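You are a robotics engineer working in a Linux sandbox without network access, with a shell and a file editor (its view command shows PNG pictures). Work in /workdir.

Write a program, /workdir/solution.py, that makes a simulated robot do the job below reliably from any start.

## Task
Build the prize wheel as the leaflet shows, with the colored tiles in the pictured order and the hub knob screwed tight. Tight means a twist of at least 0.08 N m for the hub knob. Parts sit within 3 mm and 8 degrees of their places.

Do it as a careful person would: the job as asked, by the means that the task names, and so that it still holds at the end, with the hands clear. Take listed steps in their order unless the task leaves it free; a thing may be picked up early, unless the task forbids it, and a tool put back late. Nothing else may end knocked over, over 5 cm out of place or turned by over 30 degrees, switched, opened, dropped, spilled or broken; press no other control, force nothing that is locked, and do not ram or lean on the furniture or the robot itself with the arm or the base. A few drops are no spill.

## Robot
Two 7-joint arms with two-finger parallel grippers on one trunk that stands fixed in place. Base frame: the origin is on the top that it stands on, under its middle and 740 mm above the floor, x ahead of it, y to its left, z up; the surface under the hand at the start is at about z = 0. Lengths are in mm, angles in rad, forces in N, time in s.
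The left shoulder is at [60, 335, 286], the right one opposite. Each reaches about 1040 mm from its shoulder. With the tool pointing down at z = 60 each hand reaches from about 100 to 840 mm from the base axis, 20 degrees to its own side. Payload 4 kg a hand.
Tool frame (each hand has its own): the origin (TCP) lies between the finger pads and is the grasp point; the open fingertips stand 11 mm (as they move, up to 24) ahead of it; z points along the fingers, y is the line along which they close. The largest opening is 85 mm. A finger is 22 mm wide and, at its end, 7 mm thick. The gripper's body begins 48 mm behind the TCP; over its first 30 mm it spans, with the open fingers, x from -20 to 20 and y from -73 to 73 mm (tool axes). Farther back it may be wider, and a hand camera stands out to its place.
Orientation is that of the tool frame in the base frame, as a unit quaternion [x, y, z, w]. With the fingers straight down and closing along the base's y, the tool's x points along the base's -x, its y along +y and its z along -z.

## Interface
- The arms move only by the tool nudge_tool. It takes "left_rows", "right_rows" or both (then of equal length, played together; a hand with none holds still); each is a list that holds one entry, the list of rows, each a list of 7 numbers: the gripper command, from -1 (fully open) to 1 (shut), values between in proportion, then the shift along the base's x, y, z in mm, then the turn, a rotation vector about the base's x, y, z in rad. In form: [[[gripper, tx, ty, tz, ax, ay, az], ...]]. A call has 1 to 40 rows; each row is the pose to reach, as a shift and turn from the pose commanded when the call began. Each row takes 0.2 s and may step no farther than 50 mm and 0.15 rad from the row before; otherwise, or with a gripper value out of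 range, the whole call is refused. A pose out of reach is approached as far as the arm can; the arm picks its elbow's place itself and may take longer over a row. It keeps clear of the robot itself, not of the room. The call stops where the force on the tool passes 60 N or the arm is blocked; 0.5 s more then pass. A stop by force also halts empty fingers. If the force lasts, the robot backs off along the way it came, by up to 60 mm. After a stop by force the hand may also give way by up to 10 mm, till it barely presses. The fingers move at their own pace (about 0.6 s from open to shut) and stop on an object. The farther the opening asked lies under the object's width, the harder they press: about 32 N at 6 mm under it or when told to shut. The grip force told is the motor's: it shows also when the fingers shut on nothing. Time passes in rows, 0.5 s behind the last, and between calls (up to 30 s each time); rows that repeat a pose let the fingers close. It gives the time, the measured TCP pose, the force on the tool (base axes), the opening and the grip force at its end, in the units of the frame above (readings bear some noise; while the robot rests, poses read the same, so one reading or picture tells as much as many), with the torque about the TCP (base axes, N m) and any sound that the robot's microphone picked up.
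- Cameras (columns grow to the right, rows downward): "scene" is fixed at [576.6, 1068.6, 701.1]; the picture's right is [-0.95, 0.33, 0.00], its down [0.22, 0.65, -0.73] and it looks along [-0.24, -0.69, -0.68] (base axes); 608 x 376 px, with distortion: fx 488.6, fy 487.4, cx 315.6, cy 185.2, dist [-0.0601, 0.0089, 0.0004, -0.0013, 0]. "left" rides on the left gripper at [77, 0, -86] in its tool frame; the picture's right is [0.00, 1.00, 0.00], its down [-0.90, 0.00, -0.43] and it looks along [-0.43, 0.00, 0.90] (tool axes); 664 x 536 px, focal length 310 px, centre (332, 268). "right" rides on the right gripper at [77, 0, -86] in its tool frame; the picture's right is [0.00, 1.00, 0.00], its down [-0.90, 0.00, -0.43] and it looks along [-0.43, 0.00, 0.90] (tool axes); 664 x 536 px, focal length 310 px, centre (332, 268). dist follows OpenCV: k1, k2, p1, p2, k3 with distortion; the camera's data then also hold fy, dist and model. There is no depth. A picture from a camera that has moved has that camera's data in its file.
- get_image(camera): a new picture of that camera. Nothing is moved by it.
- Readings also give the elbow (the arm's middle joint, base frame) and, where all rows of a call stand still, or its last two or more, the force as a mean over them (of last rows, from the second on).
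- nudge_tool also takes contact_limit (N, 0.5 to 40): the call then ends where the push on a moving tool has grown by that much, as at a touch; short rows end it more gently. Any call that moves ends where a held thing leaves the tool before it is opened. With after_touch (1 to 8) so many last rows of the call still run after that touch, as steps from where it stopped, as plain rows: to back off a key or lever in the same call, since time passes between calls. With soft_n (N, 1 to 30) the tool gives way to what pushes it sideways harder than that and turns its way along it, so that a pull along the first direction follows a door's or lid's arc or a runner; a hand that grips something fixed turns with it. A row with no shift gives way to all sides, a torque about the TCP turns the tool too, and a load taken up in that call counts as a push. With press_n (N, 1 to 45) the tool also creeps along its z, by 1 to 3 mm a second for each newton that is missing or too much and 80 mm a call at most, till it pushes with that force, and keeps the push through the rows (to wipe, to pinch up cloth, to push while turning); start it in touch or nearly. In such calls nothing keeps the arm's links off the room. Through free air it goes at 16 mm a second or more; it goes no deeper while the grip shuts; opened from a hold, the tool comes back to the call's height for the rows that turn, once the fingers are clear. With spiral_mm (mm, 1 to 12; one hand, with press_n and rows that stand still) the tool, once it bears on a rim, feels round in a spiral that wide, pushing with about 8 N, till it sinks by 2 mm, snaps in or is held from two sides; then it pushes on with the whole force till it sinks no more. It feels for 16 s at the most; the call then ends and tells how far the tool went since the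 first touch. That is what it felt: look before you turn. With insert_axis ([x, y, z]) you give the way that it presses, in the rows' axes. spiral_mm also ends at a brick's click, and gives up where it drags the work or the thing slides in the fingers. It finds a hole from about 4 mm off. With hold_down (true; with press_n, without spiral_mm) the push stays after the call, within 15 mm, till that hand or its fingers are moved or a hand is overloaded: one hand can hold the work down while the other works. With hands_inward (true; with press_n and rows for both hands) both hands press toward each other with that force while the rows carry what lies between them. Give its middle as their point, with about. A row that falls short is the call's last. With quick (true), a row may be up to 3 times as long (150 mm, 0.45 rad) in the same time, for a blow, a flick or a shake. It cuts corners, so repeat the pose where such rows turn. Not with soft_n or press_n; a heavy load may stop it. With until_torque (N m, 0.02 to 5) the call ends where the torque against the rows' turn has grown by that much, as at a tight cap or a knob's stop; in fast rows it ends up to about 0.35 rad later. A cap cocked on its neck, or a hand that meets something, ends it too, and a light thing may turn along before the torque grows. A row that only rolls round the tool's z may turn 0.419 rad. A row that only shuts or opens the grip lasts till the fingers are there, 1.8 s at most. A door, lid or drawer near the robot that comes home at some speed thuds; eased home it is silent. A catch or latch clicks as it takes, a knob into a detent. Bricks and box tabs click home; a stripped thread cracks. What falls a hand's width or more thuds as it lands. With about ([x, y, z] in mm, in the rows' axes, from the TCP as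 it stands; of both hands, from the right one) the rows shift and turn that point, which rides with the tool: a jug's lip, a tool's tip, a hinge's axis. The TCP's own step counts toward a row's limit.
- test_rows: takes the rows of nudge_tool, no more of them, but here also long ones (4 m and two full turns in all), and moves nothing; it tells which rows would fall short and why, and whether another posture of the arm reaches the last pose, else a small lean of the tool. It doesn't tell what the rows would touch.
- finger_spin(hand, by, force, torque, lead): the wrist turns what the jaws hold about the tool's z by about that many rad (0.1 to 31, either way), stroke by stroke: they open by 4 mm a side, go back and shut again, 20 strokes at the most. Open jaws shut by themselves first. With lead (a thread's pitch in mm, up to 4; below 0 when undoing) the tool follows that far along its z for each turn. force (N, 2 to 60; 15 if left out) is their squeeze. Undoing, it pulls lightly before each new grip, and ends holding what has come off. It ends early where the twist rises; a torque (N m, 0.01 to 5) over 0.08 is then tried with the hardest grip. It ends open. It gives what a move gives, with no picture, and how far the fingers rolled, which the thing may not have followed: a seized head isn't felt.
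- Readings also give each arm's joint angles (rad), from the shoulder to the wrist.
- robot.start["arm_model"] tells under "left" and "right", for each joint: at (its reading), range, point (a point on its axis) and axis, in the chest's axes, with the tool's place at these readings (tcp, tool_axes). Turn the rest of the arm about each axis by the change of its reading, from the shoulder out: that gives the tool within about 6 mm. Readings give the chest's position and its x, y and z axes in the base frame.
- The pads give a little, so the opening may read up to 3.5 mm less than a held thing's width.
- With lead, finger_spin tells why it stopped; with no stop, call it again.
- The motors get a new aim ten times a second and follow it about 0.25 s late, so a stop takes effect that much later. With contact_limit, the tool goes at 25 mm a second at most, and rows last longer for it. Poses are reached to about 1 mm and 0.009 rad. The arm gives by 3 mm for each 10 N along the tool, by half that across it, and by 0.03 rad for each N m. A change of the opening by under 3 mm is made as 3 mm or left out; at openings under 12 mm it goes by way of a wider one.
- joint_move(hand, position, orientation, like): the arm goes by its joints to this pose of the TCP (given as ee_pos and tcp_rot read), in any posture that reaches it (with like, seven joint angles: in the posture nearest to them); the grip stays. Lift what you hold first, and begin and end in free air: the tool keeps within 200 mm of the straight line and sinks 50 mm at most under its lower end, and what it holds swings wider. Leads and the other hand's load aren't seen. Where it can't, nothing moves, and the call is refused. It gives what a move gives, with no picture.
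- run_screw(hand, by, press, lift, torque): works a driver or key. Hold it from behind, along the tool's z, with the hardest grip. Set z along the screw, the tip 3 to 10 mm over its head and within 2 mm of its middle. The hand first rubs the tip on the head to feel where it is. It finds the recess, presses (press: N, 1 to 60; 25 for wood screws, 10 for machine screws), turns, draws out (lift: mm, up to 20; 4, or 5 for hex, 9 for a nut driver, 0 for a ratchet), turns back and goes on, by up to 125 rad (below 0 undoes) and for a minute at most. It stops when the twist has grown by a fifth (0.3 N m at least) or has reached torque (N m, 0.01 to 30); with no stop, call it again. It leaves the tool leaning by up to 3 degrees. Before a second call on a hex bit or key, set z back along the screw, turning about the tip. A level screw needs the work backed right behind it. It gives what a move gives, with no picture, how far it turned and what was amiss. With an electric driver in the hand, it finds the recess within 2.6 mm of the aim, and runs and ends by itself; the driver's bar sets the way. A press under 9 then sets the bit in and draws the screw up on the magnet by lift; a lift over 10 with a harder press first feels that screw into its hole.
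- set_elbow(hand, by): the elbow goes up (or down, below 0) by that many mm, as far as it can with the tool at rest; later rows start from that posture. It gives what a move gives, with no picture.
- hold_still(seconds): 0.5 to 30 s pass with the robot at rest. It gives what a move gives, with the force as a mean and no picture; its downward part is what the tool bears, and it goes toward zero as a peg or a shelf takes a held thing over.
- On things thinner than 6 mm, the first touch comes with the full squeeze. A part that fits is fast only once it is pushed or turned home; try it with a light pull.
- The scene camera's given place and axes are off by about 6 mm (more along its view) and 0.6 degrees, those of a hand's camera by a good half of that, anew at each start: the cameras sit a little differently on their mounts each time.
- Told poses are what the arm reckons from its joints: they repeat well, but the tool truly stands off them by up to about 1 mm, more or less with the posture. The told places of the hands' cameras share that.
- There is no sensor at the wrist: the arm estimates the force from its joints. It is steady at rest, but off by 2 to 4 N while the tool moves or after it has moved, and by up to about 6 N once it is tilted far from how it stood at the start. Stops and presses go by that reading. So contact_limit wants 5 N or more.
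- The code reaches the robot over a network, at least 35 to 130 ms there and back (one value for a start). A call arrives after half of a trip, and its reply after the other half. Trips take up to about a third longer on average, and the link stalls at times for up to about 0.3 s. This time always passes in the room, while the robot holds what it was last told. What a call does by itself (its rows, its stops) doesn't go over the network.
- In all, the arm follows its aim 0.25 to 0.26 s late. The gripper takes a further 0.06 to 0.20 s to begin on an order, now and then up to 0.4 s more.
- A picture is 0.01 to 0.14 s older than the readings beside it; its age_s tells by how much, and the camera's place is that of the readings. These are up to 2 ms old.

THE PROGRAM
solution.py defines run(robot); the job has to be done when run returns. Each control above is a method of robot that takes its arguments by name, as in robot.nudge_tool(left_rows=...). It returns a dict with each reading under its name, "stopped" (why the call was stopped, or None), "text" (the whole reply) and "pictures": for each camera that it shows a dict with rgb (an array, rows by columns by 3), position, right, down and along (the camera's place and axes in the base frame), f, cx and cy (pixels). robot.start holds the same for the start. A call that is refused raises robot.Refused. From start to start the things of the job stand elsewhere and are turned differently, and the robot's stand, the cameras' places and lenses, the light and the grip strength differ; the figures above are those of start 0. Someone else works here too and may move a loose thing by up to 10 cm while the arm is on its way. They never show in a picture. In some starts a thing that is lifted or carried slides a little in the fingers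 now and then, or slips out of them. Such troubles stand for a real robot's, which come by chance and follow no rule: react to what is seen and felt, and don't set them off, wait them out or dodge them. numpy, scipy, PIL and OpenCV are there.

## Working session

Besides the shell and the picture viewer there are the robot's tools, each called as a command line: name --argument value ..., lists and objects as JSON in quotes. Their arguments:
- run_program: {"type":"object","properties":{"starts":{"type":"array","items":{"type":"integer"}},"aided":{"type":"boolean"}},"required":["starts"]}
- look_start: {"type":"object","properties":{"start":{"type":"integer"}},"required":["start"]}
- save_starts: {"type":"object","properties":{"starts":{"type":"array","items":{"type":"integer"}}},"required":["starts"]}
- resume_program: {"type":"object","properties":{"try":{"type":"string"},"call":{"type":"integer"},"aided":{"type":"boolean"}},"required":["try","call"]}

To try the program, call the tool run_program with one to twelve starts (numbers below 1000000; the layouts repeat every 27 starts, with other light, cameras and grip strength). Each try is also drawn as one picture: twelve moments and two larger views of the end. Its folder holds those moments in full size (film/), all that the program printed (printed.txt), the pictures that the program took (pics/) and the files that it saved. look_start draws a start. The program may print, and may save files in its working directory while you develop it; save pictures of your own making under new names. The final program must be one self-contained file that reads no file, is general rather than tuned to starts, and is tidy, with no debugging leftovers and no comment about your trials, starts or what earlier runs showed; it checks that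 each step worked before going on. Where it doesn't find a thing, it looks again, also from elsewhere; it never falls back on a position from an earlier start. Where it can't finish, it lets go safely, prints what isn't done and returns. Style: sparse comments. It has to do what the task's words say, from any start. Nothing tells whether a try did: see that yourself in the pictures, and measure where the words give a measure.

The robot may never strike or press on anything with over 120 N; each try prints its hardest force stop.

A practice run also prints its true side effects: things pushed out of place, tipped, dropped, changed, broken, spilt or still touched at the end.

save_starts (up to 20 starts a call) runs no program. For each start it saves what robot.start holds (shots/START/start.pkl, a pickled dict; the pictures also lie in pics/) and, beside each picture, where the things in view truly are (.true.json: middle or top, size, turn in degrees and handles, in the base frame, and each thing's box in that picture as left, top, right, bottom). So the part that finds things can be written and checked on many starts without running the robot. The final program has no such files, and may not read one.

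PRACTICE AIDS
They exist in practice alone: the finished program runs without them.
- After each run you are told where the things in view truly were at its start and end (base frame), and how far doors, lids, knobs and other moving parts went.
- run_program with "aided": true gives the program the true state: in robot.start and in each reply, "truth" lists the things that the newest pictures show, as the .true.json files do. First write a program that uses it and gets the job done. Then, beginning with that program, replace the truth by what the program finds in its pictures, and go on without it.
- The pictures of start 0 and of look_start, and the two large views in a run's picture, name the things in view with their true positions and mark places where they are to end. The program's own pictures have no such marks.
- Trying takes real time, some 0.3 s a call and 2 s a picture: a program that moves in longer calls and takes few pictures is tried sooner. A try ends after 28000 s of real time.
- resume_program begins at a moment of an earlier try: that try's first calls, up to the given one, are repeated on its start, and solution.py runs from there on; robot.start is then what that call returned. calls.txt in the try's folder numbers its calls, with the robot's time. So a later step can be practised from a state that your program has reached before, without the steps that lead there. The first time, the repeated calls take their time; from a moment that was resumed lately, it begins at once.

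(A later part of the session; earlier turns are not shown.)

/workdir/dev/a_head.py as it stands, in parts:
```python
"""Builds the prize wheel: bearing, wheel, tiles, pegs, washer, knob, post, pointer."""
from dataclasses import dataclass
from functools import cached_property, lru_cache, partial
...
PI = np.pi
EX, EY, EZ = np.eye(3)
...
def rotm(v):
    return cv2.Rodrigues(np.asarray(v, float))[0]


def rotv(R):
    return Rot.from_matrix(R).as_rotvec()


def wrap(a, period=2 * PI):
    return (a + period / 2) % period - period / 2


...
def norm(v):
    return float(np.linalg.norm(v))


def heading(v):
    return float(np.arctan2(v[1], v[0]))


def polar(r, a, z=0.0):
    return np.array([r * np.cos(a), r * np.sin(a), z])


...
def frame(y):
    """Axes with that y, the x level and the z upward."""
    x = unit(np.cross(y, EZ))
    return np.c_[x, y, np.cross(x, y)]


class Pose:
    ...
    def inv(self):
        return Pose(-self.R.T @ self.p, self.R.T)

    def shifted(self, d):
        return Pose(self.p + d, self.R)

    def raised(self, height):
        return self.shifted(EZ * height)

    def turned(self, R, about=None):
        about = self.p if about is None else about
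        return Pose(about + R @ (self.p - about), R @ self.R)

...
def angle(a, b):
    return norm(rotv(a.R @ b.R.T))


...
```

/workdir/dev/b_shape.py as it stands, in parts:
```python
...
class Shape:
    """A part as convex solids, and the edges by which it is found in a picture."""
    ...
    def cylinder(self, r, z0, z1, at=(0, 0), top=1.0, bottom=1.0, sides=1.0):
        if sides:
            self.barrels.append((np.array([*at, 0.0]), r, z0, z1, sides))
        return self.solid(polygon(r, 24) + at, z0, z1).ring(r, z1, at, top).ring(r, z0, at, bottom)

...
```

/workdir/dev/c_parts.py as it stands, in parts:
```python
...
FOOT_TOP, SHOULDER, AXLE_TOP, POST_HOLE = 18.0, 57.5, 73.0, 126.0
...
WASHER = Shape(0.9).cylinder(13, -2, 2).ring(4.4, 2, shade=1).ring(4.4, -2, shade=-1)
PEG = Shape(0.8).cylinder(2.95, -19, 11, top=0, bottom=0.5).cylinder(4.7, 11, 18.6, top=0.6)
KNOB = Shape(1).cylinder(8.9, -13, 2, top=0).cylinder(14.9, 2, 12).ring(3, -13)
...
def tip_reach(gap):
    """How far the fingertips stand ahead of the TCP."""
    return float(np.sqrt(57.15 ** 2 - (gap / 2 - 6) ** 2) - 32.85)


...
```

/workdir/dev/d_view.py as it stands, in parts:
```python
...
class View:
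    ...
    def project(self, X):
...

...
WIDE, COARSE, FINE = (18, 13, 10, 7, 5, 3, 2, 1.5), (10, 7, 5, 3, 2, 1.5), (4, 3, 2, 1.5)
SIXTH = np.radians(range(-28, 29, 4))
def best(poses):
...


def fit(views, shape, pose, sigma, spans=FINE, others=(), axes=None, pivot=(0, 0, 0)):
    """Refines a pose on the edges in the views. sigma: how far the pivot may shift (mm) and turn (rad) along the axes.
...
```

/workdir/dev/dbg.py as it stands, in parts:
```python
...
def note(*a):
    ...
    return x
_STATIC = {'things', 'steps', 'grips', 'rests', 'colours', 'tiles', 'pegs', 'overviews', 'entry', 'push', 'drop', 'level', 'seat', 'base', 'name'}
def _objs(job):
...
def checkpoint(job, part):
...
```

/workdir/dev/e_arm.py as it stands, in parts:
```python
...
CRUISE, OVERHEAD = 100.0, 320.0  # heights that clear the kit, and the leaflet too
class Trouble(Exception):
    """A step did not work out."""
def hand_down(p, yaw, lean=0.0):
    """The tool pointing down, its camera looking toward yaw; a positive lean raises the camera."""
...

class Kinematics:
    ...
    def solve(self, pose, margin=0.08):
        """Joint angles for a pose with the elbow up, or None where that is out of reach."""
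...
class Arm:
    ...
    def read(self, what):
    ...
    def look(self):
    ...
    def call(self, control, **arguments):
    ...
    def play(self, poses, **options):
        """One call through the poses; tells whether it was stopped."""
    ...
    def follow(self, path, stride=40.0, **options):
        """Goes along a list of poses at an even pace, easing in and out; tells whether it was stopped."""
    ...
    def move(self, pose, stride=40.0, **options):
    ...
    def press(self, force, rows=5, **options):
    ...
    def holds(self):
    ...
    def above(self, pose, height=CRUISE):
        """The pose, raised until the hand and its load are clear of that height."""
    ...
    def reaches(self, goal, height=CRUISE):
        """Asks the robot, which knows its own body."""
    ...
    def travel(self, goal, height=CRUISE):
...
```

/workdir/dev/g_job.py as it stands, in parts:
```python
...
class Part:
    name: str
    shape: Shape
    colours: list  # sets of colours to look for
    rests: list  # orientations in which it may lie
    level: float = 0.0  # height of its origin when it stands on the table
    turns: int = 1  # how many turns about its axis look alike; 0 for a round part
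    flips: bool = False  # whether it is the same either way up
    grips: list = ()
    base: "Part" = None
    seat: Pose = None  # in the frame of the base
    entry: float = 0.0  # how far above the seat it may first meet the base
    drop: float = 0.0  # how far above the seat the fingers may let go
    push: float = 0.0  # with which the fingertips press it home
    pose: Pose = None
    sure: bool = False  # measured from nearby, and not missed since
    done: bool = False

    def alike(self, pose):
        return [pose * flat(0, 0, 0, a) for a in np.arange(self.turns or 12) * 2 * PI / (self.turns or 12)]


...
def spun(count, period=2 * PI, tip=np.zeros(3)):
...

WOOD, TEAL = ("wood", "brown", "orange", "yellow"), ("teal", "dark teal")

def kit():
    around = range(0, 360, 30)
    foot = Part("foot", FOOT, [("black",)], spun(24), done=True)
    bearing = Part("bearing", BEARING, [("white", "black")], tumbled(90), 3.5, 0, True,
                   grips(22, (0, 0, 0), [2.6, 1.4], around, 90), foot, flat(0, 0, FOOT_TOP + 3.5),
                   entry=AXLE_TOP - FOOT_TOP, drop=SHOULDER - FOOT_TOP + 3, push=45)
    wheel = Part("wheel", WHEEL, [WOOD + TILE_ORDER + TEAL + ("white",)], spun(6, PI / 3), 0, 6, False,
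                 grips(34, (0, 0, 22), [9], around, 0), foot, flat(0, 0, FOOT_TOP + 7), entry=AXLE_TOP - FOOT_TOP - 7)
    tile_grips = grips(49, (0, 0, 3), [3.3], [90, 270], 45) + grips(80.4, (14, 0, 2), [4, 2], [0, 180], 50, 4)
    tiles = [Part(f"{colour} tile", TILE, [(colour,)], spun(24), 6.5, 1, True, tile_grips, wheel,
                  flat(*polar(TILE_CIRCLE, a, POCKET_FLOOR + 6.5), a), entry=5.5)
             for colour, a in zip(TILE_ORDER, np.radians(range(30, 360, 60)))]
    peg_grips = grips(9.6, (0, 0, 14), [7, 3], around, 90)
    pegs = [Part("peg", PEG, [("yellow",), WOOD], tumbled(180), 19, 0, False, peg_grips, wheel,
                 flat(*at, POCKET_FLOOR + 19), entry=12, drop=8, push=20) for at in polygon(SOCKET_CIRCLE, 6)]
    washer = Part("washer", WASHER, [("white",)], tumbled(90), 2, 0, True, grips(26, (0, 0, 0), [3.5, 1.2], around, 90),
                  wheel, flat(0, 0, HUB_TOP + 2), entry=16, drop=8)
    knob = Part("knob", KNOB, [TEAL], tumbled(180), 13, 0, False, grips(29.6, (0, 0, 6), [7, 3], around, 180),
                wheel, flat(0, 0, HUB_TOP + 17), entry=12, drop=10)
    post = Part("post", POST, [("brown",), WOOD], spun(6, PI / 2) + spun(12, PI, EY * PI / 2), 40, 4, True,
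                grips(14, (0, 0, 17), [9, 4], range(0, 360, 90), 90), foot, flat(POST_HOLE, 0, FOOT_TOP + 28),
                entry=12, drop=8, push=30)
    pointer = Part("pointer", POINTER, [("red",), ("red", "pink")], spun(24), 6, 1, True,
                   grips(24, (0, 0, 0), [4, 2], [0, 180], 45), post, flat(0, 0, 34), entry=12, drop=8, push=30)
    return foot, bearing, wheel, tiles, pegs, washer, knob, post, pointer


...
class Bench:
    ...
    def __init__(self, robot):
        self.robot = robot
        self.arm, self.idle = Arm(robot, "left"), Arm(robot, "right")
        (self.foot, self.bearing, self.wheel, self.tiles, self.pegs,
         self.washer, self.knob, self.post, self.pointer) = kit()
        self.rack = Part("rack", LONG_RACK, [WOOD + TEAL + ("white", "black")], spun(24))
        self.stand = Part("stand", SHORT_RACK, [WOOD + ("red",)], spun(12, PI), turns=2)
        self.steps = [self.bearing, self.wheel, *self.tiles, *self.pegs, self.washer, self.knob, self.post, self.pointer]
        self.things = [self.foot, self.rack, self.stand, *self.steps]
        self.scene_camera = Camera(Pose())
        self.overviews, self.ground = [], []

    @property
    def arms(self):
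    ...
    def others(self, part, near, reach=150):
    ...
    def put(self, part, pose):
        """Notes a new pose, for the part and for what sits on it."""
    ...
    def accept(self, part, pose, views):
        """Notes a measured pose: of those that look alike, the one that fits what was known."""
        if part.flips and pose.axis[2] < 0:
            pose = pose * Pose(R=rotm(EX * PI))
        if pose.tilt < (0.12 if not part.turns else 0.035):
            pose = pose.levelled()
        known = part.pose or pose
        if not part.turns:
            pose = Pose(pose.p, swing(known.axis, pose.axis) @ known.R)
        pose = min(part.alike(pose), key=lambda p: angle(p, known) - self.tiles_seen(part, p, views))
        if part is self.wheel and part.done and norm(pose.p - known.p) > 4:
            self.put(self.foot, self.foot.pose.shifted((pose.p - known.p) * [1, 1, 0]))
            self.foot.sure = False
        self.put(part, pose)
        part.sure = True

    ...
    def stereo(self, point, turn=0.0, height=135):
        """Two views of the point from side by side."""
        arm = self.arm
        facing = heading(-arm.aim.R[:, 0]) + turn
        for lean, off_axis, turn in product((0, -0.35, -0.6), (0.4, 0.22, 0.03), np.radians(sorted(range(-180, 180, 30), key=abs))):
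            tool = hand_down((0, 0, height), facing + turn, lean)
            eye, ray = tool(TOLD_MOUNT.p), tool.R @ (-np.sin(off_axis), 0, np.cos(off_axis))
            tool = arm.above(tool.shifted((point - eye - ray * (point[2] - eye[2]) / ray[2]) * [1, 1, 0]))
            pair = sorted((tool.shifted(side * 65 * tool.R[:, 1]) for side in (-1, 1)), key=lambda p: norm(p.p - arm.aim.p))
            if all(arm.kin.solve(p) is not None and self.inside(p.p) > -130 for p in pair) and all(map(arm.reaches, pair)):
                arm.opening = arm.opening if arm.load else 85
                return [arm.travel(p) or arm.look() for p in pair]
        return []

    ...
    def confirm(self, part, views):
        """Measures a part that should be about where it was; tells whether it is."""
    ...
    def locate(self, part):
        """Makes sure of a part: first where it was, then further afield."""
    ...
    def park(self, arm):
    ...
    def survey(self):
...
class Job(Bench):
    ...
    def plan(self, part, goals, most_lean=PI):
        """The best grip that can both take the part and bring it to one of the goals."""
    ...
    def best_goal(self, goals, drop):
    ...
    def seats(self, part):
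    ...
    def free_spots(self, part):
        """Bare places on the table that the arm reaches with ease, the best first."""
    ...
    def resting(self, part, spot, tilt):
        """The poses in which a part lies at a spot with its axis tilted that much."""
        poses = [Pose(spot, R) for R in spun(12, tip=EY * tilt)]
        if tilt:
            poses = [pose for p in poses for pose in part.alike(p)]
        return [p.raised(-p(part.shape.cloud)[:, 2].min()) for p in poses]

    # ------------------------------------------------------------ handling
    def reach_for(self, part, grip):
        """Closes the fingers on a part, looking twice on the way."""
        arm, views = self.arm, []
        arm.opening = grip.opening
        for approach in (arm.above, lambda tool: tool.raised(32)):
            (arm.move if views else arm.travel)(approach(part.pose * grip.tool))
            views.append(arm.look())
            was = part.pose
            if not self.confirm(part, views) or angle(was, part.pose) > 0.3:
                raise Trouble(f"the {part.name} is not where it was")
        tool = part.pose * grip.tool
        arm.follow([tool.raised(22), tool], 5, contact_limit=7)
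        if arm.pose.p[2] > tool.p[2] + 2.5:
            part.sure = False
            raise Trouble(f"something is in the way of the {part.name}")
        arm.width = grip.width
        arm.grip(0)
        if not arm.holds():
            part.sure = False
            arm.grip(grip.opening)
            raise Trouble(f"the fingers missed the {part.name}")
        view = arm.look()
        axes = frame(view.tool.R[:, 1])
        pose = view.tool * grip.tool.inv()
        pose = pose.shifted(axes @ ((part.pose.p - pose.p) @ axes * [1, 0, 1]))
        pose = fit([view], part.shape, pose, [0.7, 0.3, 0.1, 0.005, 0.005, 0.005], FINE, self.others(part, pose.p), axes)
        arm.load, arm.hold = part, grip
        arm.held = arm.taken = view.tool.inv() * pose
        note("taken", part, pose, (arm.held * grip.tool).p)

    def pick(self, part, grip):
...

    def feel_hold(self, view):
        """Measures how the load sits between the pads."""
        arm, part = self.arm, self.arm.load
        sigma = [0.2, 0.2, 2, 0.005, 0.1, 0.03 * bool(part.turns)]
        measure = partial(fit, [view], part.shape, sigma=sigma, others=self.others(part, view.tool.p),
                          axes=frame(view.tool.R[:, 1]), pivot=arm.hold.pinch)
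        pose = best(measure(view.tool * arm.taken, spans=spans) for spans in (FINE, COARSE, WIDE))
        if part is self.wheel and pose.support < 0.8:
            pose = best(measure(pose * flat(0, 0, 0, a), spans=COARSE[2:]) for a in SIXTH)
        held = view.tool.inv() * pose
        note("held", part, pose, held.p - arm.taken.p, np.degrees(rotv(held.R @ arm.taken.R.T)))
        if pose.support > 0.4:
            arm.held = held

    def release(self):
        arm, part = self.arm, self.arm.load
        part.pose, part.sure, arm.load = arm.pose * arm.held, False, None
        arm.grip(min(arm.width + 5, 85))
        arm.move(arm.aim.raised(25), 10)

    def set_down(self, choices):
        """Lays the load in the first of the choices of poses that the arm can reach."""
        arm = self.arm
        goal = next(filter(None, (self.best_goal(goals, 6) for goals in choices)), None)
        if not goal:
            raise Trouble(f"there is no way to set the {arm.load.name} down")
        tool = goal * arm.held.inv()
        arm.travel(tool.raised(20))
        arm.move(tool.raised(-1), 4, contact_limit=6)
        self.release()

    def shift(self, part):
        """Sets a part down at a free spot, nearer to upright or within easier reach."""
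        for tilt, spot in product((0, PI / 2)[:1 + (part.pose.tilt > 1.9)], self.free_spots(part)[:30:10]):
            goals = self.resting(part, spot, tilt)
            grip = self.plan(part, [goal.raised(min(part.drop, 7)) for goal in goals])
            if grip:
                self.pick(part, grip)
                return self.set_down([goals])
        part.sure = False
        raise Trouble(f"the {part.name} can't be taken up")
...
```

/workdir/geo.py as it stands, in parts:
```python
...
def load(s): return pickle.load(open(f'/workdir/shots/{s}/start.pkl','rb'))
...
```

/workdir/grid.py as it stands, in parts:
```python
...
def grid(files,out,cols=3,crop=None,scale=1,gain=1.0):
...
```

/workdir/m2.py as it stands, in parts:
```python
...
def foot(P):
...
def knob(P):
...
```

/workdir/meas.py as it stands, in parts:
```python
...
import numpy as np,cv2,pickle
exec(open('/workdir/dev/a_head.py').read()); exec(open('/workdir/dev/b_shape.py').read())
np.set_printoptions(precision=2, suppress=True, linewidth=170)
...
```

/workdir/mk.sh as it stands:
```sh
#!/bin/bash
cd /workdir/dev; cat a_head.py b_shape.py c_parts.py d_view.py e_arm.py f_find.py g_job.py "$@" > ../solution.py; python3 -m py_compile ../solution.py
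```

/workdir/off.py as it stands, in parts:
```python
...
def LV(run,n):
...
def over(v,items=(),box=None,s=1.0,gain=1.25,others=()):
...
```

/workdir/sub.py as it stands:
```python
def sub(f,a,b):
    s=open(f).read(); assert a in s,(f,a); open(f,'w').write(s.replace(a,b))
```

```bash
cd /workdir && grep -v -e "confirm peg" runs/026_start0/log.txt | sed -e 's/confirm wheel.*yaw \([-0-9.]*\).*/W \1/' -e 's/held peg.*sup/H/' | cut -c1-330 | grep -v -e "\] W" -e "\] H"; grep -e "held" runs/026_start0/log.txt | sed 's/held peg.*sup/H/' | awk 'NR%4==0'; grep "confirm wheel" runs/026_start0/log.txt | sed -e 's/.*yaw \([-0-9.]*\).*/\1/' | tr '\n' ' '
```

```text
[0 v0] plan peg 2.60 [ 0.    0.   31.29] yaw -30.0 tilt 180.0 9.60
[338 v3] taken peg [328.14 505.27  25.82] yaw 44.8 tilt 0.5 sup 0.93/44 [-0.62  0.21 -0.08]
[343 v4] ERR [-1.22 -0.11 28.14]
[344 v5] ERR [-0.38  0.72 14.58]
[347 v6] ERR [ 0.43 -1.01 15.18]
[349 v7] ERR [ 1.9   0.45 14.44]
[352 v8] RESULT 0 0 False [-1.81  0.81  7.97] [-0.5, -1.5, -0.3]
[354 v9] ERR [ 0.11  0.8  24.18]
[355 v10] ERR [ 0.15 -0.11 14.78]
[358 v11] RESULT 0.80 0 False [-1.28 -0.91  7.91] [-0.1, -2.0, -0.2]
[359 v12] ERR [-1.64  0.03 24.24]
[361 v13] ERR [ 1.88  0.35 15.25]
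[363 v14] ERR [-2.82 -0.27 15.15]
[366 v15] ERR [ 1.65  0.03 14.48]
[368 v16] RESULT -0.80 0 False [-1.22  0.08  8.6 ] [-0.4, -0.4, 3.7]
[370 v17] ERR [ 0.79  1.2  24.13]
[371 v18] ERR [ 1.56 -0.1  14.98]
[374 v19] ERR [-2.71  0.06 15.29]
[376 v20] ERR [ 1.11 -0.25 15.03]
[379 v21] RESULT 0 0.80 False [-0.18 -1.07  8.74] [-1.2, -0.8, 4.5]
[381 v22] ERR [ 1.99 -0.85 23.25]
[382 v23] ERR [-0.24  0.07 14.47]
[384 v24] RESULT 0 -0.80 False [-1.95  0.6   7.9 ] [-1.4, -2.5, 0.9]
[386 v25] ERR [ 0.34  1.61 24.57]
[388 v26] ERR [ 0.32 -0.05 14.87]
[390 v27] RESULT 1.50 0 False [-2.13 -1.47  8.04] [1.4, -1.5, 1.2]
[392 v28] ERR [-0.08  1.45 24.11]
[394 v29] ERR [-2.09 -0.2  14.91]
[396 v30] ERR [ 4.77  0.28 15.  ]
[398 v31] ERR [-5.71 -0.55 15.23]
[401 v32] RESULT 0 1.50 False [-4.72 -1.5   7.72] [0.2, -1.8, 1.4]
[403 v33] ERR [-6.28 -3.1  23.71]
[404 v34] ERR [-0.46  0.38 15.14]
[407 v35] ERR [-0.09 -0.02 15.2 ]
[409 v36] RESULT -2.50 0 True [-0.13  0.96  8.44] [-0.9, -2.5, 2.7]
[428 v36]     left nudge_tool {'press_n': 10, 'spiral_mm': 4} F [-1.6, 0.6, 7.4] gap 9.10 ['the left tool went since the first touch: [-2.3, 4.4, -10.2]']
[428 v37] RESULT spiral [6.05 0.31 3.09] [-1.6, 0.6, 7.4]
[431 v38] ERR [ 6.92 -1.67 21.6 ]
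[432 v39] ERR [-1.05 -0.08 13.64]
[434 v40] ERR [-0.66 -0.66 16.77]
[437 v41] ERR [-4.7   1.02 15.18]
[440 v42] RESULT 0 -2.50 True [-2.18  2.73  7.67] [-0.1, -2.1, 1.7]
[453 v42]     left nudge_tool {'press_n': 10, 'spiral_mm': 4} F [0.1, -2.8, 2.1] gap 9.10 ['the left tool went since the first touch: [-0.4, -3.2, -21.0]', 'stopped in row 4 (left hand): it sank and bears again, or is held from two sides; the commanded pose is now the measured one']
[453 v43] RESULT spiral [ -4.38   6.11 -11.47] [0.1, -2.8, 2.1]
[456 v44] ERR [-2.09  5.13 21.62]
[459 v45] ERR [ 0.1   0.18 14.27]
[461 v46] RESULT 1.50 1.50 False [-0.39 -2.71  7.87] [-0.4, -1.1, -1.6]
[349 v7] H 0.66/104 [ 0.34 -0.12  0.11] [0.04 1.54 0.  ]
[358 v11] H 0.80/79 [-0.78 -0.21 -0.27] [ 0.09 -3.1   0.  ]
[366 v15] H 0.73/105 [ 0.12 -0.18  0.05] [0.06 0.62 0.  ]
[374 v19] H 0.73/103 [-0.36 -0.33  0.02] [ 0.23 -1.32  0.  ]
[382 v23] H 0.60/103 [-0.34 -0.28 -0.06] [ 0.12 -1.28  0.  ]
[390 v27] H 0.79/77 [-1.06 -0.32 -0.24] [ 0.17 -4.25  0.01]
[398 v31] H 0.86/103 [-0.54 -0.34 -0.11] [ 0.29 -2.09 -0.01]
[407 v35] H 0.78/103 [-0.56 -0.19 -0.08] [ 0.05 -2.13  0.  ]
[432 v39] H 0.39/99 [-0.03  0.15 -1.85] [-0.01  0.22  0.  ]
[453 v42]     left nudge_tool {'press_n': 10, 'spiral_mm': 4} F [0.1, -2.8, 2.1] gap 9.10 ['the left tool went since the first touch: [-0.4, -3.2, -21.0]', 'stopped in row 4 (left hand): it sank and bears again, or is held from two sides; the commanded pose is now the measured one']
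[461 v46] H 0.18/73 [-0.08  0.02 -1.38] [ 0.  -0.2 -0. ]
-144.5 -144.5 -144.5 -144.5 -144.4 -144.4 -143.7 -143.7 -143.7 -143.7 -143.7 -143.7 -143.7 -143.7 -143.5 -143.5 -143.6 -143.6 -143.0 -143.0 -143.0 -143.0 -142.9 -142.9 -142.9 -146.5 -146.4 -146.4 -146.4 -146.4 -141.0 -143.2 -143.2 
```

```bash
cd /workdir && cat > t1.py <<'E'
from off import *
ims=[]
for n in [5,7,8,10,11,16,21,27,31,32,35,36,37,42,43]:
    v=LV('026',n); h=Pose(*v.d['held'][1:])
    p=(v.tool*h)
    u=v.project(p.p); b=(u[0]-40,u[1]-62,u[0]+40,u[1]+42)
    ims.append(over(v,[],b,3.2,1.5))
grid(ims,'v/a.png',5)
E
python3 t1.py
```

```text
(no output)
```

View /workdir/v/a.png

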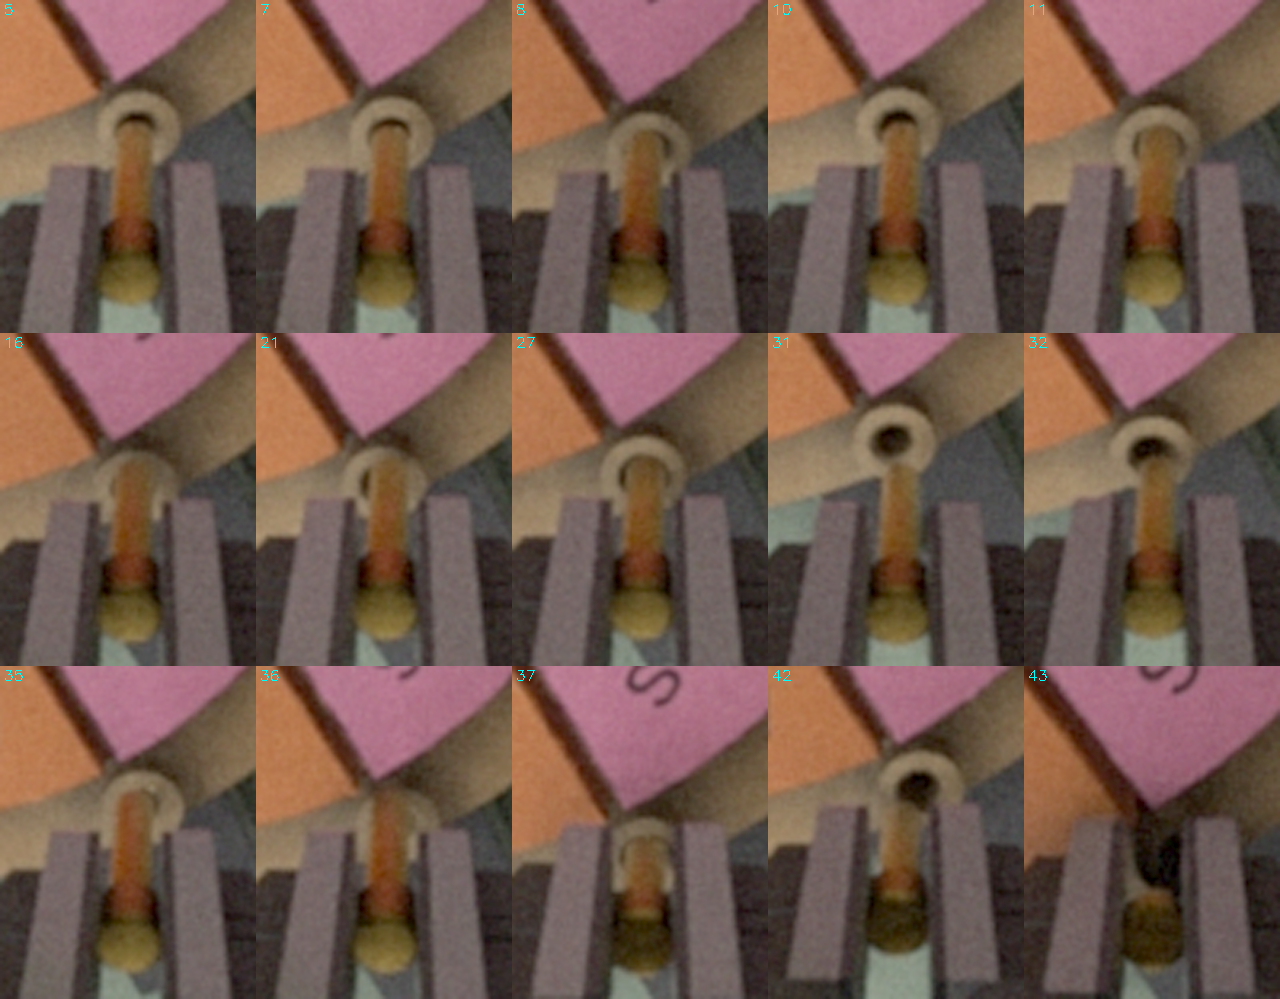

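```bash
cd /workdir && grep -e "held" runs/026_start0/log.txt | sed 's/held peg.*sup/H/' | head -16; cat > dev/y3.py <<'E'
def tweak(job):
    def run():
        arm = job.arm
        rng = np.random.default_rng(0)
        for mode in (0, 1, 2):
          for k in range(6):
            goal = hand_down(np.array([388, 341, 110]) + polar(92, k * PI / 3 + 0.5), 0.5 + 0.3 * k)
            arm.travel(goal.shifted([*rng.normal(0, 40, 2), 40]))
            arm.travel(goal.raised(14))
            errs = []
            for j in range(4):
                was = arm.aim
                v = arm.look(); arm.aim = v.tool
                errs.append((v.tool.p - goal.p)[:2])
                if mode == 0 or j == 0: arm.move(goal, 15)
                elif mode == 1: arm.follow([goal.raised(4), goal], 4)
                else: arm.play([goal.shifted([3, 3, 5]), goal.shifted([1, 1, 3]), goal, goal])
            arm.move(arm.aim.raised(-8), 1.5, contact_limit=5)
            errs.append((arm.look().tool.p - goal.p)[:2])
            note('MODE', mode, *errs)
    job.run = run
E
./mk.sh dbg.py y3.py
```

```text
[343 v4] H 0.62/103 [-0.44 -0.21 -0.38] [ 0.21 -1.65 -0.  ]
[344 v5] H 0.69/102 [-0.37 -0.16 -0.1 ] [ 0.1  -1.37  0.  ]
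[347 v6] H 0.66/103 [-0.33 -0.19  0.03] [ 0.11 -1.22  0.  ]
[349 v7] H 0.66/104 [ 0.34 -0.12  0.11] [0.04 1.54 0.  ]
[352 v8] H 0.77/78 [-1.09 -0.21 -0.12] [ 0.09 -4.33  0.  ]
[354 v9] H 0.74/102 [-0.54 -0.25 -0.04] [ 0.16 -2.06  0.  ]
[355 v10] H 0.75/102 [-0.35 -0.25  0.  ] [ 0.1  -1.32  0.  ]
[358 v11] H 0.80/79 [-0.78 -0.21 -0.27] [ 0.09 -3.1   0.  ]
[359 v12] H 0.78/103 [-0.54 -0.19 -0.03] [ 0.14 -2.09  0.01]
[361 v13] H 0.55/105 [ 0.2  -0.19  0.14] [0.07 0.93 0.  ]
[363 v14] H 0.71/103 [-0.32 -0.29 -0.08] [ 0.12 -1.17 -0.  ]
[366 v15] H 0.73/105 [ 0.12 -0.18  0.05] [0.06 0.62 0.  ]
[368 v16] H 0.74/80 [-1.4  -0.23 -0.28] [ 0.08 -5.64 -0.  ]
[370 v17] H 0.79/102 [-0.36 -0.27  0.03] [ 0.19 -1.35  0.  ]
[371 v18] H 0.66/104 [ 0.02 -0.26  0.11] [0.21 0.21 0.  ]
[374 v19] H 0.73/103 [-0.36 -0.33  0.02] [ 0.23 -1.32  0.  ]
```

resume_program --try "025_start0" --call 254

```text
start 0: the program ran to its end; ended at 529 s after 216 calls; force stops 0; side effects: none; picture: runs/027_start0/film.png
truly, at the start (base frame, mm): prize wheel foot middle [359.0, 322.0, 36.0], turned -147.0 degrees; ball bearing middle [427.0, 662.0, 19.0], turned -135.0 degrees; wooden wheel middle [587.0, 496.0, 16.0], turned -135.0 degrees; prize tile middle [274.0, 154.0, 7.0], turned -134.0 degrees; brass peg middle [470.0, 647.0, 27.0], turned -135.0 degrees; prize tile middle [144.0, 273.0, 7.0], turned -152.0 degrees; brass peg middle [442.0, 619.0, 27.0], turned -135.0 degrees; prize tile middle [103.0, 104.0, 7.0], turned -122.0 degrees; brass peg middle [414.0, 590.0, 27.0], turned -135.0 degrees; prize tile middle [187.0, 53.0, 7.0], turned -113.0 degrees; brass peg middle [385.0, 562.0, 27.0], turned -135.0 degrees; prize tile middle [193.0, 186.0, 7.0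], turned -147.0 degrees; brass peg middle [357.0, 534.0, 27.0], turned -135.0 degrees; prize tile middle [28.0, 210.0, 7.0], turned -120.0 degrees; brass peg middle [329.0, 506.0, 27.0], turned -135.0 degrees; nylon washer middle [391.0, 627.0, 17.0], turned -135.0 degrees
truly, at the end (base frame, mm): prize wheel foot middle [359.0, 322.0, 36.0], turned -147.0 degrees; wooden wheel middle [388.0, 341.0, 41.0], turned -144.0 degrees; prize tile middle [364.0, 287.0, 37.0], turned -25.0 degrees; brass peg middle [470.0, 647.0, 27.0], turned -135.0 degrees; prize tile middle [423.0, 293.0, 37.0], turned 35.0 degrees; brass peg middle [442.0, 619.0, 27.0], turned -135.0 degrees; prize tile middle [447.0, 347.0, 37.0], turned 95.0 degrees; brass peg middle [414.0, 590.0, 27.0], turned -135.0 degrees; prize tile middle [413.0, 394.0, 37.0], turned 156.0 degrees; brass peg middle [385.0, 562.0, 27.0], turned -135.0 degrees; prize tile middle [353.0, 389.0, 36.0], turned -145.0 degrees; brass peg middle [357.0, 534.0, 27.0], turned -135.0 degrees; prize tile middle [330.0, 335.0, 36.0], turned -85.0 degrees; brass peg middle [329.0, 506.0, 27.0], turned -135.0 degrees; nylon washer middle [391.0, 627.0, 17.0], turned -135.0 degrees; pointer post middle [231.0, 440.0, 44.0], turned -135.0 degrees
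```

```bash
cd /workdir && cat runs/027_start0/log.txt
```

```text
[340 v5] MODE 0 [0.48 0.38] [-0.32 -0.78] [0.32 0.63] [ 0.11 -0.33] [-0.29 -0.08]
[351 v10] MODE 0 [-0.42  0.13] [-0.26  0.62] [ 0.72 -0.72] [-0.6   0.38] [0.4  0.28]
[362 v15] MODE 0 [ 0.62 -0.05] [-0.2 -0.5] [-0.09  0.81] [-0.33 -0.24] [ 0.1  -0.14]
[372 v20] MODE 0 [-0.12  0.07] [-0.27 -0.51] [0.25 0.24] [0.15 0.12] [-0.24  0.22]
[382 v25] MODE 0 [0.1  0.04] [-0.57  0.37] [ 0.76 -0.24] [-0.33  0.19] [ 0.21 -0.95]
[392 v30] MODE 0 [-0.04 -0.22] [-0.22 -0.46] [0.3  0.68] [-0.1 -0.2] [0.24 0.21]
[405 v35] MODE 1 [0.14 0.14] [-0.52 -0.46] [0.77 0.12] [-0.33  0.27] [0.07 0.08]
[416 v40] MODE 1 [ 0.04 -0.05] [-0.44 -0.42] [ 0.36 -0.36] [-0.22  0.54] [0.1  0.12]
[428 v45] MODE 1 [0.06 0.25] [-0.61 -0.44] [0.98 0.29] [-0.33 -0.17] [-0.52  0.79]
[439 v50] MODE 1 [-0.18  0.23] [ 0.   -0.16] [0.13 0.24] [0.2 0.5] [ 0.13 -0.3 ]
[450 v55] MODE 1 [-0.2  -0.35] [-0.2   0.18] [ 0.33 -0.19] [-0.77 -0.19] [0.58 0.73]
[460 v60] MODE 1 [ 0.66 -0.36] [-0.27 -0.02] [0.17 0.56] [ 0.1  -0.02] [-0.08 -0.19]
[473 v65] MODE 2 [-0.42 -0.22] [ 0.4  -0.26] [-0.22  0.53] [-0.3  -0.48] [0.68 0.12]
[485 v70] MODE 2 [ 0.47 -0.02] [-0.65 -0.36] [0.01 0.63] [0.24 0.6 ] [ 0.39 -0.29]
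[496 v75] MODE 2 [ 0.27 -0.49] [-0.79  0.33] [ 0.6  -0.31] [ 0.15 -0.11] [-0.6   0.04]
[508 v80] MODE 2 [-0.05  0.02] [-0.17  0.11] [0.3  0.22] [-0.27 -0.37] [0.41 0.31]
[518 v85] MODE 2 [0.1  0.39] [-0.04  0.17] [-0.44  0.38] [ 0.1  -0.65] [ 0.11 -0.24]
[529 v90] MODE 2 [-0.12 -0.17] [-0.43  0.52] [ 0.81 -0.05] [-0.19 -0.42] [-0.1   0.57]
```

```bash
cd /workdir && cat > t1.py <<'E'
from off import *
ims=[]
g=Pose([0,0,31.29],hand_down([0,0,0],0).R)
for run,n in [('026',3),('026',4),('026',31),('026',9),('025',28),('025',33),('025',38),('025',43)]:
    v=LV(run,n)
    p=v.tool*g.inv()
    u=v.project(p.p); b=(u[0]-20,u[1]-48,u[0]+20,u[1]+42)
    ims.append(over(v,[],b,4,1.5));ims.append(over(v,[(PEG,p)],b,4,1.5))
grid(ims,'v/a.png',8)
E
python3 t1.py
```

```text
(no output)
```

View /workdir/v/a.png

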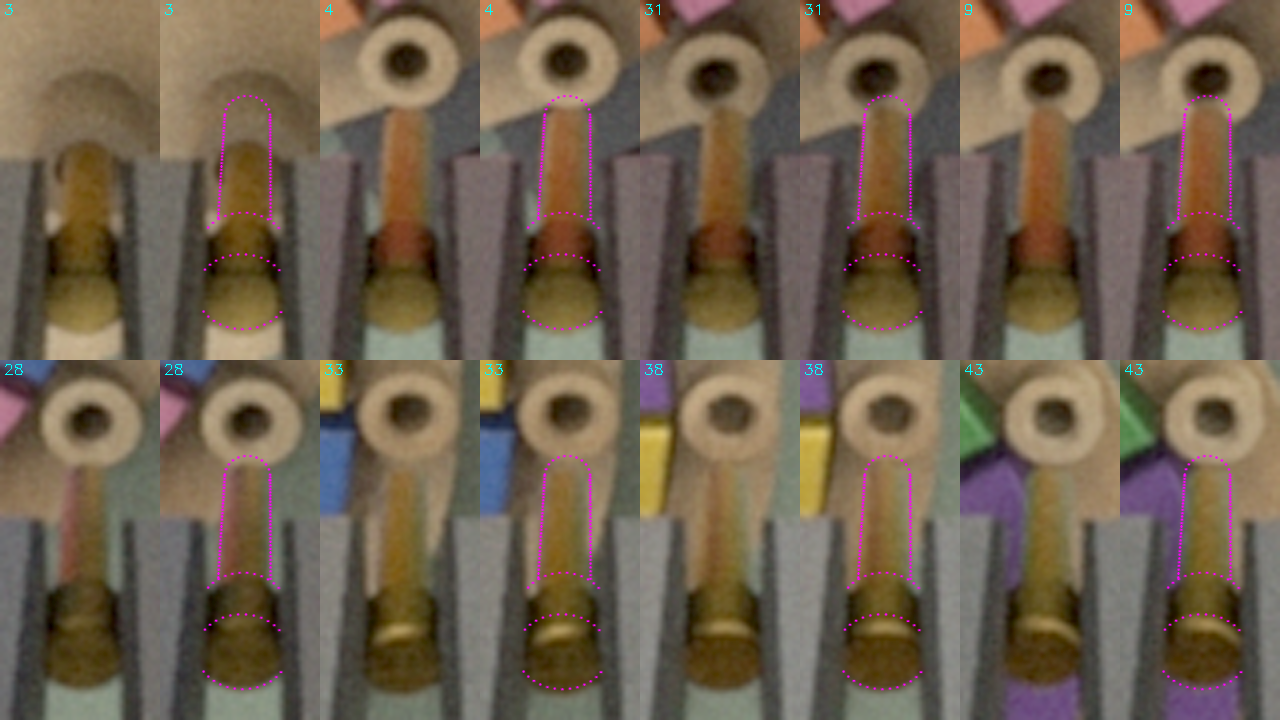

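```bash
cd /workdir && python3 - <<'E'
from sub import sub
f='dev/g_job.py'
s=open(f).read()
i=s.index('    def feel_hold(self, view):')
s=s[:i]+'''    def feel_hold(self, view):
        """Measures whether the load has slid or turned between the pads; tells whether it could be seen."""
        arm, part = self.arm, self.arm.load
        measure = partial(fit, [view], part.shape, others=self.others(part, view.tool.p),
                          axes=frame(view.tool.R[:, 1]), pivot=arm.hold.pinch)
        sigma = [0.2, 0.2, 2, 0.005, 0.1, 0.03 * bool(part.turns)]
        same = measure(view.tool * arm.held, [0.2, 0.2, 0.4, 0.003, 0.003, 0.003], (2, 1.5))
        pose = best(measure(view.tool * arm.held, sigma, spans) for spans in (FINE, COARSE, WIDE))
        if pose.support < 0.75:
            turns = [EZ * a for a in SIXTH] if part is self.wheel else [view.tool.R[:, 1] * a for a in SIXTH[::2] * 1.5]
            pose = best([pose, *(measure(same.turned(rotm(t), same(arm.hold.pinch)), sigma, COARSE[1:]) for t in turns)])
        held = view.tool.inv() * pose
        note("held", part, same.support, pose.support, held.p - arm.held.p, np.degrees(rotv(held.R @ arm.held.R.T)))
        if pose.support > max(same.support + 0.15 * (part.shape.extent < 25), 0.45):
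            arm.held = held
        return max(same.support, pose.support) > 0.45

    def release(self):
        arm, part = self.arm, self.arm.load
        if part:
            part.pose, part.sure, arm.load = arm.pose * arm.held, False, None
            arm.grip(min(arm.width + 5, 85))
        arm.move(arm.above(arm.aim.raised(10), CRUISE + 5), 12)

    def set_down(self, choices):
        """Lays the load in the first of the choices of poses that the arm can reach."""
        arm = self.arm
        goal = next(filter(None, (self.best_goal(goals, 6) for goals in choices)), None)
        if not goal:
            raise Trouble(f"there is no way to set the {arm.load.name} down")
        arm.travel((goal * arm.held.inv()).raised(20))
        self.feel_hold(arm.look())
        tool = goal * arm.held.inv()
        arm.move(tool.raised(12), 10)
        arm.move(tool.raised(-1), 2, contact_limit=5)
        self.release()

    def put_aside(self):
        """Frees the hand: the load goes on the table, if need be just as it is held."""
        arm, part = self.arm, self.arm.load
        spots = self.free_spots(part)[:30:10]
        as_held = [[self.grounded(part, Pose(spot, R @ arm.aim.R @ arm.held.R)) for R in spun(12)] for spot in spots]
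        self.set_down([self.resting(part, spot, PI / 2 * part.slender) for spot in spots] + as_held)

    def shift(self, part):
        """Sets a part down at a free spot, nearer to upright or within easier reach."""
        tilts = [PI / 2] if part.slender else [0, PI / 2] if part.pose.tilt > 1.9 else [0]
        for tilt, spot in product(tilts, self.free_spots(part)[:30:10]):
            goals = self.resting(part, spot, tilt)
            grip = self.plan(part, [goal.raised(min(part.drop, 6)) for goal in goals])
            if grip:
                self.pick(part, grip)
                return self.set_down([goals])
        part.sure = False
        raise Trouble(f"the {part.name} can't be taken up")

    def insert(self, part):
        """Brings the load over its seat and down, as far as it goes with ease."""
        arm = self.arm
        seat = self.best_goal(self.seats(part), part.drop)
        if not seat:
            raise Trouble(f"there is no way to bring the {part.name} to its place")
        arm.travel((seat * arm.held.inv()).raised(part.entry + 16))
        for aside in (0, 0, 1.3, -1.3, 2.6, -2.6):
            for height in (7, 3):
                view = arm.look()
                self.feel_hold(view)
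                if part is not self.wheel and not self.confirm(part.base, [view]):
                    raise Trouble(f"the {part.base.name} is not where it was")
                seat = min(self.seats(part), key=lambda s: angle(s, seat))
                tool = (seat * arm.held.inv()).shifted(aside * frame(view.tool.R[:, 1])[:, 0])
                arm.move(tool.raised(part.entry + height), 12)
            arm.move(tool.raised(-1.5), 1.6, contact_limit=5)
            note("touch", part, arm.pose.p - tool.p, arm.read("ft_force"))
            if arm.pose.p[2] < tool.p[2] + max(part.entry - 5, part.drop):
                arm.press(part.push, 4)
                note("press", part, arm.pose.p - tool.p, arm.read("ft_force"))
            view = arm.look()
            seen, off = self.feel_hold(view), seat.inv() * view.tool * arm.held
            note("in", part, seen, off)
            if seen and off.p[2] < part.drop + 2 and off.tilt < 0.12:
                return
            arm.move(arm.aim.raised(tool.p[2] + part.entry + 16 - arm.aim.p[2]), 8)
        part.base.sure = False
        raise Trouble(f"the {part.name} does not go in")

    def from_above(self, point, gap):
        """The upright hand with its fingertips at a point, turned as little as may be."""
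        arm = self.arm
        for lean, turn in product(np.radians(range(0, -40, -5)), TURNS):
            tool = hand_down(point, heading(-arm.aim.R[:, 0]) + turn, lean) * Pose((0, 0, -tip_reach(gap)))
            if arm.kin.solve(tool) is not None and arm.kin.solve(arm.above(tool)) is not None and arm.reaches(tool):
                return tool
        raise Trouble("a place is out of reach")

    def tamp(self, part):
        """Presses a part home with the fingertips, astride the axle where it is on that."""
        arm, seat = self.arm, self.seat(part)
        arm.opening = 14.5 if part in (self.bearing, self.washer) else 0
        tool = self.from_above([*seat.p[:2], seat(part.shape.cloud)[:, 2].max()], arm.opening)
        arm.travel(arm.above(tool))
        arm.move(tool.raised(part.pose.p[2] - seat.p[2] + 5), 12)
        arm.move(tool.raised(-2), 2, contact_limit=5)
        force, most = 12, 20 if part in self.tiles else 45
        for _ in range(14):
            before = arm.pose.p[2] - tool.p[2]
            arm.press(force, 8)
            note("tamp", part, force, arm.pose.p - tool.p, arm.read("ft_force"))
            if before - (arm.pose.p[2] - tool.p[2]) < 5:
                if before < 1.2 or force == most and before - (arm.pose.p[2] - tool.p[2]) < 0.5:
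                    break
                force = min(force + 6, most)
        arm.move(arm.aim.raised(3), 3)
        arm.grip(30)
        self.release()

    def screw(self):
        """Turns the knob between the fingers until the twist rises."""
        arm = self.arm
        arm.load, self.knob.sure, self.tight = None, False, False
        for _ in range(4):
            text = arm.call("finger_spin", hand=arm.name, by=20.0, force=15, torque=KNOB_TORQUE, lead=KNOB_PITCH)
            if "rose to the torque" in text:
                self.tight = True
                break
        arm.opening = 50
        self.release()

    def inspect(self, part, views):
        """Looks for a part in or above its seat, and notes whether it is home."""
        seat = self.seat(part)
        sigma = [0.7, 0.7, 2, 0.01, 0.01, 0.03 * bool(part.turns)]
        pose = best(fit(views, part.shape, seat.raised(height), sigma, COARSE[2:], self.others(part, seat.p))
                    for height in np.arange(0, part.entry + 1, 4))
        note("inspect", part, pose.support, pose.p - seat.p, np.degrees(angle(pose, seat)))
        part.pose, part.sure = pose, pose.support > 0.55
        part.done = part.sure and self.started(part) and pose.p[2] < seat.p[2] + 1.8

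    def started(self, part):
        """Whether a part is in its seat or on the way into it."""
        seat = self.seat(part)
        off = seat.inv()(part.pose.p)
        return norm(off[:2]) < 2.3 and -3 < off[2] < part.drop + 3.5 and angle(part.pose, seat) < 0.1

    def check(self, part):
        arm = self.arm
        arm.grip(70)
        views = [arm.look()]
        aside = max((arm.aim.shifted(side * 50 * arm.aim.R[:, 1]) for side in (-1, 1)),
                    key=lambda tool: -abs(norm((tool.p - arm.kin.shoulder)[:2]) - 450))
        arm.move(arm.above(aside, CRUISE + 5))
        views.append(arm.look())
        if part is self.wheel:
            part.pose = self.seat(part)
            self.confirm(part, views)
        else:
            self.confirm(part.base, views)
        self.inspect(part, views)

    # ------------------------------------------------------------ the steps

    def advance(self, part, attempt):
        """Takes a part one stage nearer to its place."""
        arm = self.arm
        self.locate(part.base)
        if not arm.load:
            self.locate(part)
            if self.started(part) and part not in (self.knob, self.wheel) and (part is self.bearing or attempt % 3):
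                self.tamp(part)
                return self.check(part)
            if part in (self.wheel, self.post):
                part.pose = min(part.alike(part.pose), key=lambda p: angle(p, self.foot.pose))
            goals = [seat.raised(part.drop) for seat in self.seats(part)]
            grip = self.plan(part, goals, 0 if part is self.knob else 0.45 if part in self.tiles else PI)
            if not grip:
                return self.shift(part)
            if part is self.knob and self.started(part):
                self.reach_for(part, grip)
            else:
                self.pick(part, grip)
        if part is not self.knob or not self.started(part):
            self.insert(part)
        if part is self.knob:
            self.screw()
        else:
            self.release()
        self.check(part)
        part.done = part.done and (part is not self.knob or self.tight)

    def recover(self, attempt):
        arm = self.arm
        if arm.load and not arm.holds():
            part, arm.load = arm.load, None
            part.pose, part.sure = Pose([*arm.pose.p[:2], part.level]), False
        arm.move(arm.above(arm.aim), 15)
        if arm.load and attempt % 2:
            self.put_aside()

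    def fit_in(self, part):
        for attempt in range(10):
            if part.done:
                return
            try:
                self.advance(part, attempt)
            except Trouble as trouble:
                self.why = str(trouble)
                with suppress(Trouble):
                    self.recover(attempt)
        if not part.done:
            raise Trouble(self.why)

    def turn_wheel(self):
        """Leads the wheel by a peg until the tiles stand to the foot's arm as pictured."""
        arm, wheel = self.arm, self.wheel
        by = wrap(self.foot.pose.yaw - wheel.pose.yaw)
        peg = self.pegs[3]
        grip = self.plan(peg, [peg.pose.turned(rotm(EZ * by), wheel.pose.p)], 0)
        if grip:
            self.reach_for(peg, grip)
            arm.follow([arm.aim.turned(rotm(EZ * by * s), wheel.pose.p) for s in np.linspace(0.1, 1, 10)], 3, contact_limit=10)
            self.release()
            self.put(wheel, wheel.pose.turned(rotm(EZ * by)))
        wheel.sure = False
        self.locate(wheel)

    def review(self):
        """A last look at all that shows; tells whether it is as it should be."""
        self.wheel.sure = False
        self.locate(self.wheel)
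        for _ in range(3):
            if abs(wrap(self.foot.pose.yaw - self.wheel.pose.yaw)) > 0.05:
                self.turn_wheel()
        doubtful = [*self.tiles, *self.pegs, self.knob, self.post, self.pointer]
        for turn in (0, PI / 2, PI / 2):
            views = self.stereo(self.wheel.pose.p, turn) if doubtful else []
            if views and self.confirm(self.wheel, views):
                for part in doubtful:
                    self.inspect(part, views)
                doubtful = [part for part in doubtful if not part.done]
        return not doubtful

    def run(self):
        try:
            if not self.ground:
                self.survey()
            for _ in range(3):
                for part in self.steps:
                    if not part.done:
                        checkpoint(self, part)
                    self.fit_in(part)
                if self.review():
                    break
        except (Trouble, self.robot.Refused) as trouble:
            print(f"Stopped: {trouble}.")
        with suppress(Trouble, self.robot.Refused):
            if self.arm.load:
                self.put_aside()
            self.park(self.arm)
        missing = [part.name for part in self.steps if not part.done]
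        print(f"Not in place: {', '.join(missing)}." if missing else "The prize wheel is built.")


def run(robot):
    Job(robot).run()
'''
open(f,'w').write(s)
sub(f,'''        return [p.raised(-p(part.shape.cloud)[:, 2].min()) for p in poses]
''','''        return [self.grounded(part, pose) for pose in poses]

    def grounded(self, part, pose):
        return pose.raised(-pose(part.shape.cloud)[:, 2].min())
''')
sub(f,'''    push: float = 0.0  # with which the fingertips press it home
''','''    push: float = 7.0  # with which it is pressed into the seat
    slender: bool = False  # too much so to stand on the table
''')
sub(f,"drop=SHOULDER - FOOT_TOP + 3, push=45)","drop=SHOULDER - FOOT_TOP + 3)")
sub(f,"entry=12, drop=8, push=20) for at","entry=12, drop=4, push=10, slender=True)\n            for at")
sub(f,"entry=12, drop=8, push=30)\n    pointer","entry=12, drop=6, push=12, slender=True)\n    pointer")
sub(f,"entry=12, drop=8, push=30)","entry=12, drop=6, push=12)")
sub(f,"arm.held = arm.taken = view","arm.held = view")
sub(f,"[0.7, 0.3, 0.1, 0.005, 0.005, 0.005]","[0.15, 0.2, 0.1, 0.003, 0.003, 0.003]")
sub(f,"        if pose.tilt < (0.12 if not part.turns else 0.035):","        if pose.tilt < 0.035 and not (part is self.wheel and part.done):")
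sub(f,"np.radians(sorted(range(-180, 180, 30), key=abs))):\n            tool = hand_down((0, 0, height)","TURNS):\n            tool = hand_down((0, 0, height)")
sub(f,'''        self.overviews, self.ground = [], []
''','''        self.overviews, self.ground = [], []
        self.tight, self.why = False, "a part is not in its place"
''')
sub(f,'''WOOD, TEAL =''','''TURNS = np.radians(sorted(range(-180, 180, 30), key=abs))
KNOB_TORQUE, KNOB_PITCH = 0.12, 1.0
WOOD, TEAL =''')
sub('dev/a_head.py','from dataclasses','from contextlib import suppress\nfrom dataclasses')
sub('dev/c_parts.py','PEG = Shape(0.8).cylinder(2.95, -19, 11, top=0, bottom=0.5)','PEG = Shape(0.8).cylinder(2.95, -18.2, 11, top=0, bottom=0.4, sides=0.6)')
sub('dev/dbg.py',"'seat', 'base', 'name'}","'seat', 'base', 'name', 'slender'}")
E
./mk.sh dbg.py
```

```text
(no output)
```

resume_program --try "025_start0" --call 254

```text
start 0: the program ran to its end; ended at 588 s after 237 calls; force stops 0; side effects: none; picture: runs/028_start0/film.png
truly, at the start (base frame, mm): prize wheel foot middle [359.0, 322.0, 36.0], turned -147.0 degrees; ball bearing middle [427.0, 662.0, 19.0], turned -135.0 degrees; wooden wheel middle [587.0, 496.0, 16.0], turned -135.0 degrees; prize tile middle [274.0, 154.0, 7.0], turned -134.0 degrees; brass peg middle [470.0, 647.0, 27.0], turned -135.0 degrees; prize tile middle [144.0, 273.0, 7.0], turned -152.0 degrees; brass peg middle [442.0, 619.0, 27.0], turned -135.0 degrees; prize tile middle [103.0, 104.0, 7.0], turned -122.0 degrees; brass peg middle [414.0, 590.0, 27.0], turned -135.0 degrees; prize tile middle [187.0, 53.0, 7.0], turned -113.0 degrees; brass peg middle [385.0, 562.0, 27.0], turned -135.0 degrees; prize tile middle [193.0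, 186.0, 7.0], turned -147.0 degrees; brass peg middle [357.0, 534.0, 27.0], turned -135.0 degrees; prize tile middle [28.0, 210.0, 7.0], turned -120.0 degrees; brass peg middle [329.0, 506.0, 27.0], turned -135.0 degrees; nylon washer middle [391.0, 627.0, 17.0], turned -135.0 degrees
truly, at the end (base frame, mm): prize wheel foot middle [359.0, 322.0, 36.0], turned -147.0 degrees; wooden wheel middle [388.0, 341.0, 41.0], turned -146.0 degrees; prize tile middle [363.0, 288.0, 36.0], turned -26.0 degrees; brass peg middle [470.0, 647.0, 27.0], turned -135.0 degrees; prize tile middle [422.0, 292.0, 37.0], turned 34.0 degrees; brass peg middle [442.0, 619.0, 27.0], turned -135.0 degrees; prize tile middle [447.0, 345.0, 37.0], turned 94.0 degrees; brass peg middle [414.0, 590.0, 27.0], turned -135.0 degrees; prize tile middle [414.0, 394.0, 37.0], turned 154.0 degrees; brass peg middle [385.0, 562.0, 27.0], turned -135.0 degrees; prize tile middle [355.0, 390.0, 36.0], turned -146.0 degrees; brass peg middle [357.0, 534.0, 27.0], turned -135.0 degrees; prize tile middle [330.0, 337.0, 36.0], turned -86.0 degrees; brass peg middle [311.0, 289.0, 44.0], turned 10.0 degrees; nylon washer middle [391.0, 627.0, 17.0], turned -135.0 degrees; pointer post middle [231.0, 440.0, 44.0], turned -135.0 degrees
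Stopped: something is in the way of the peg.
Not in place: peg, peg, peg, peg, peg, peg, washer, knob, post, pointer.
```

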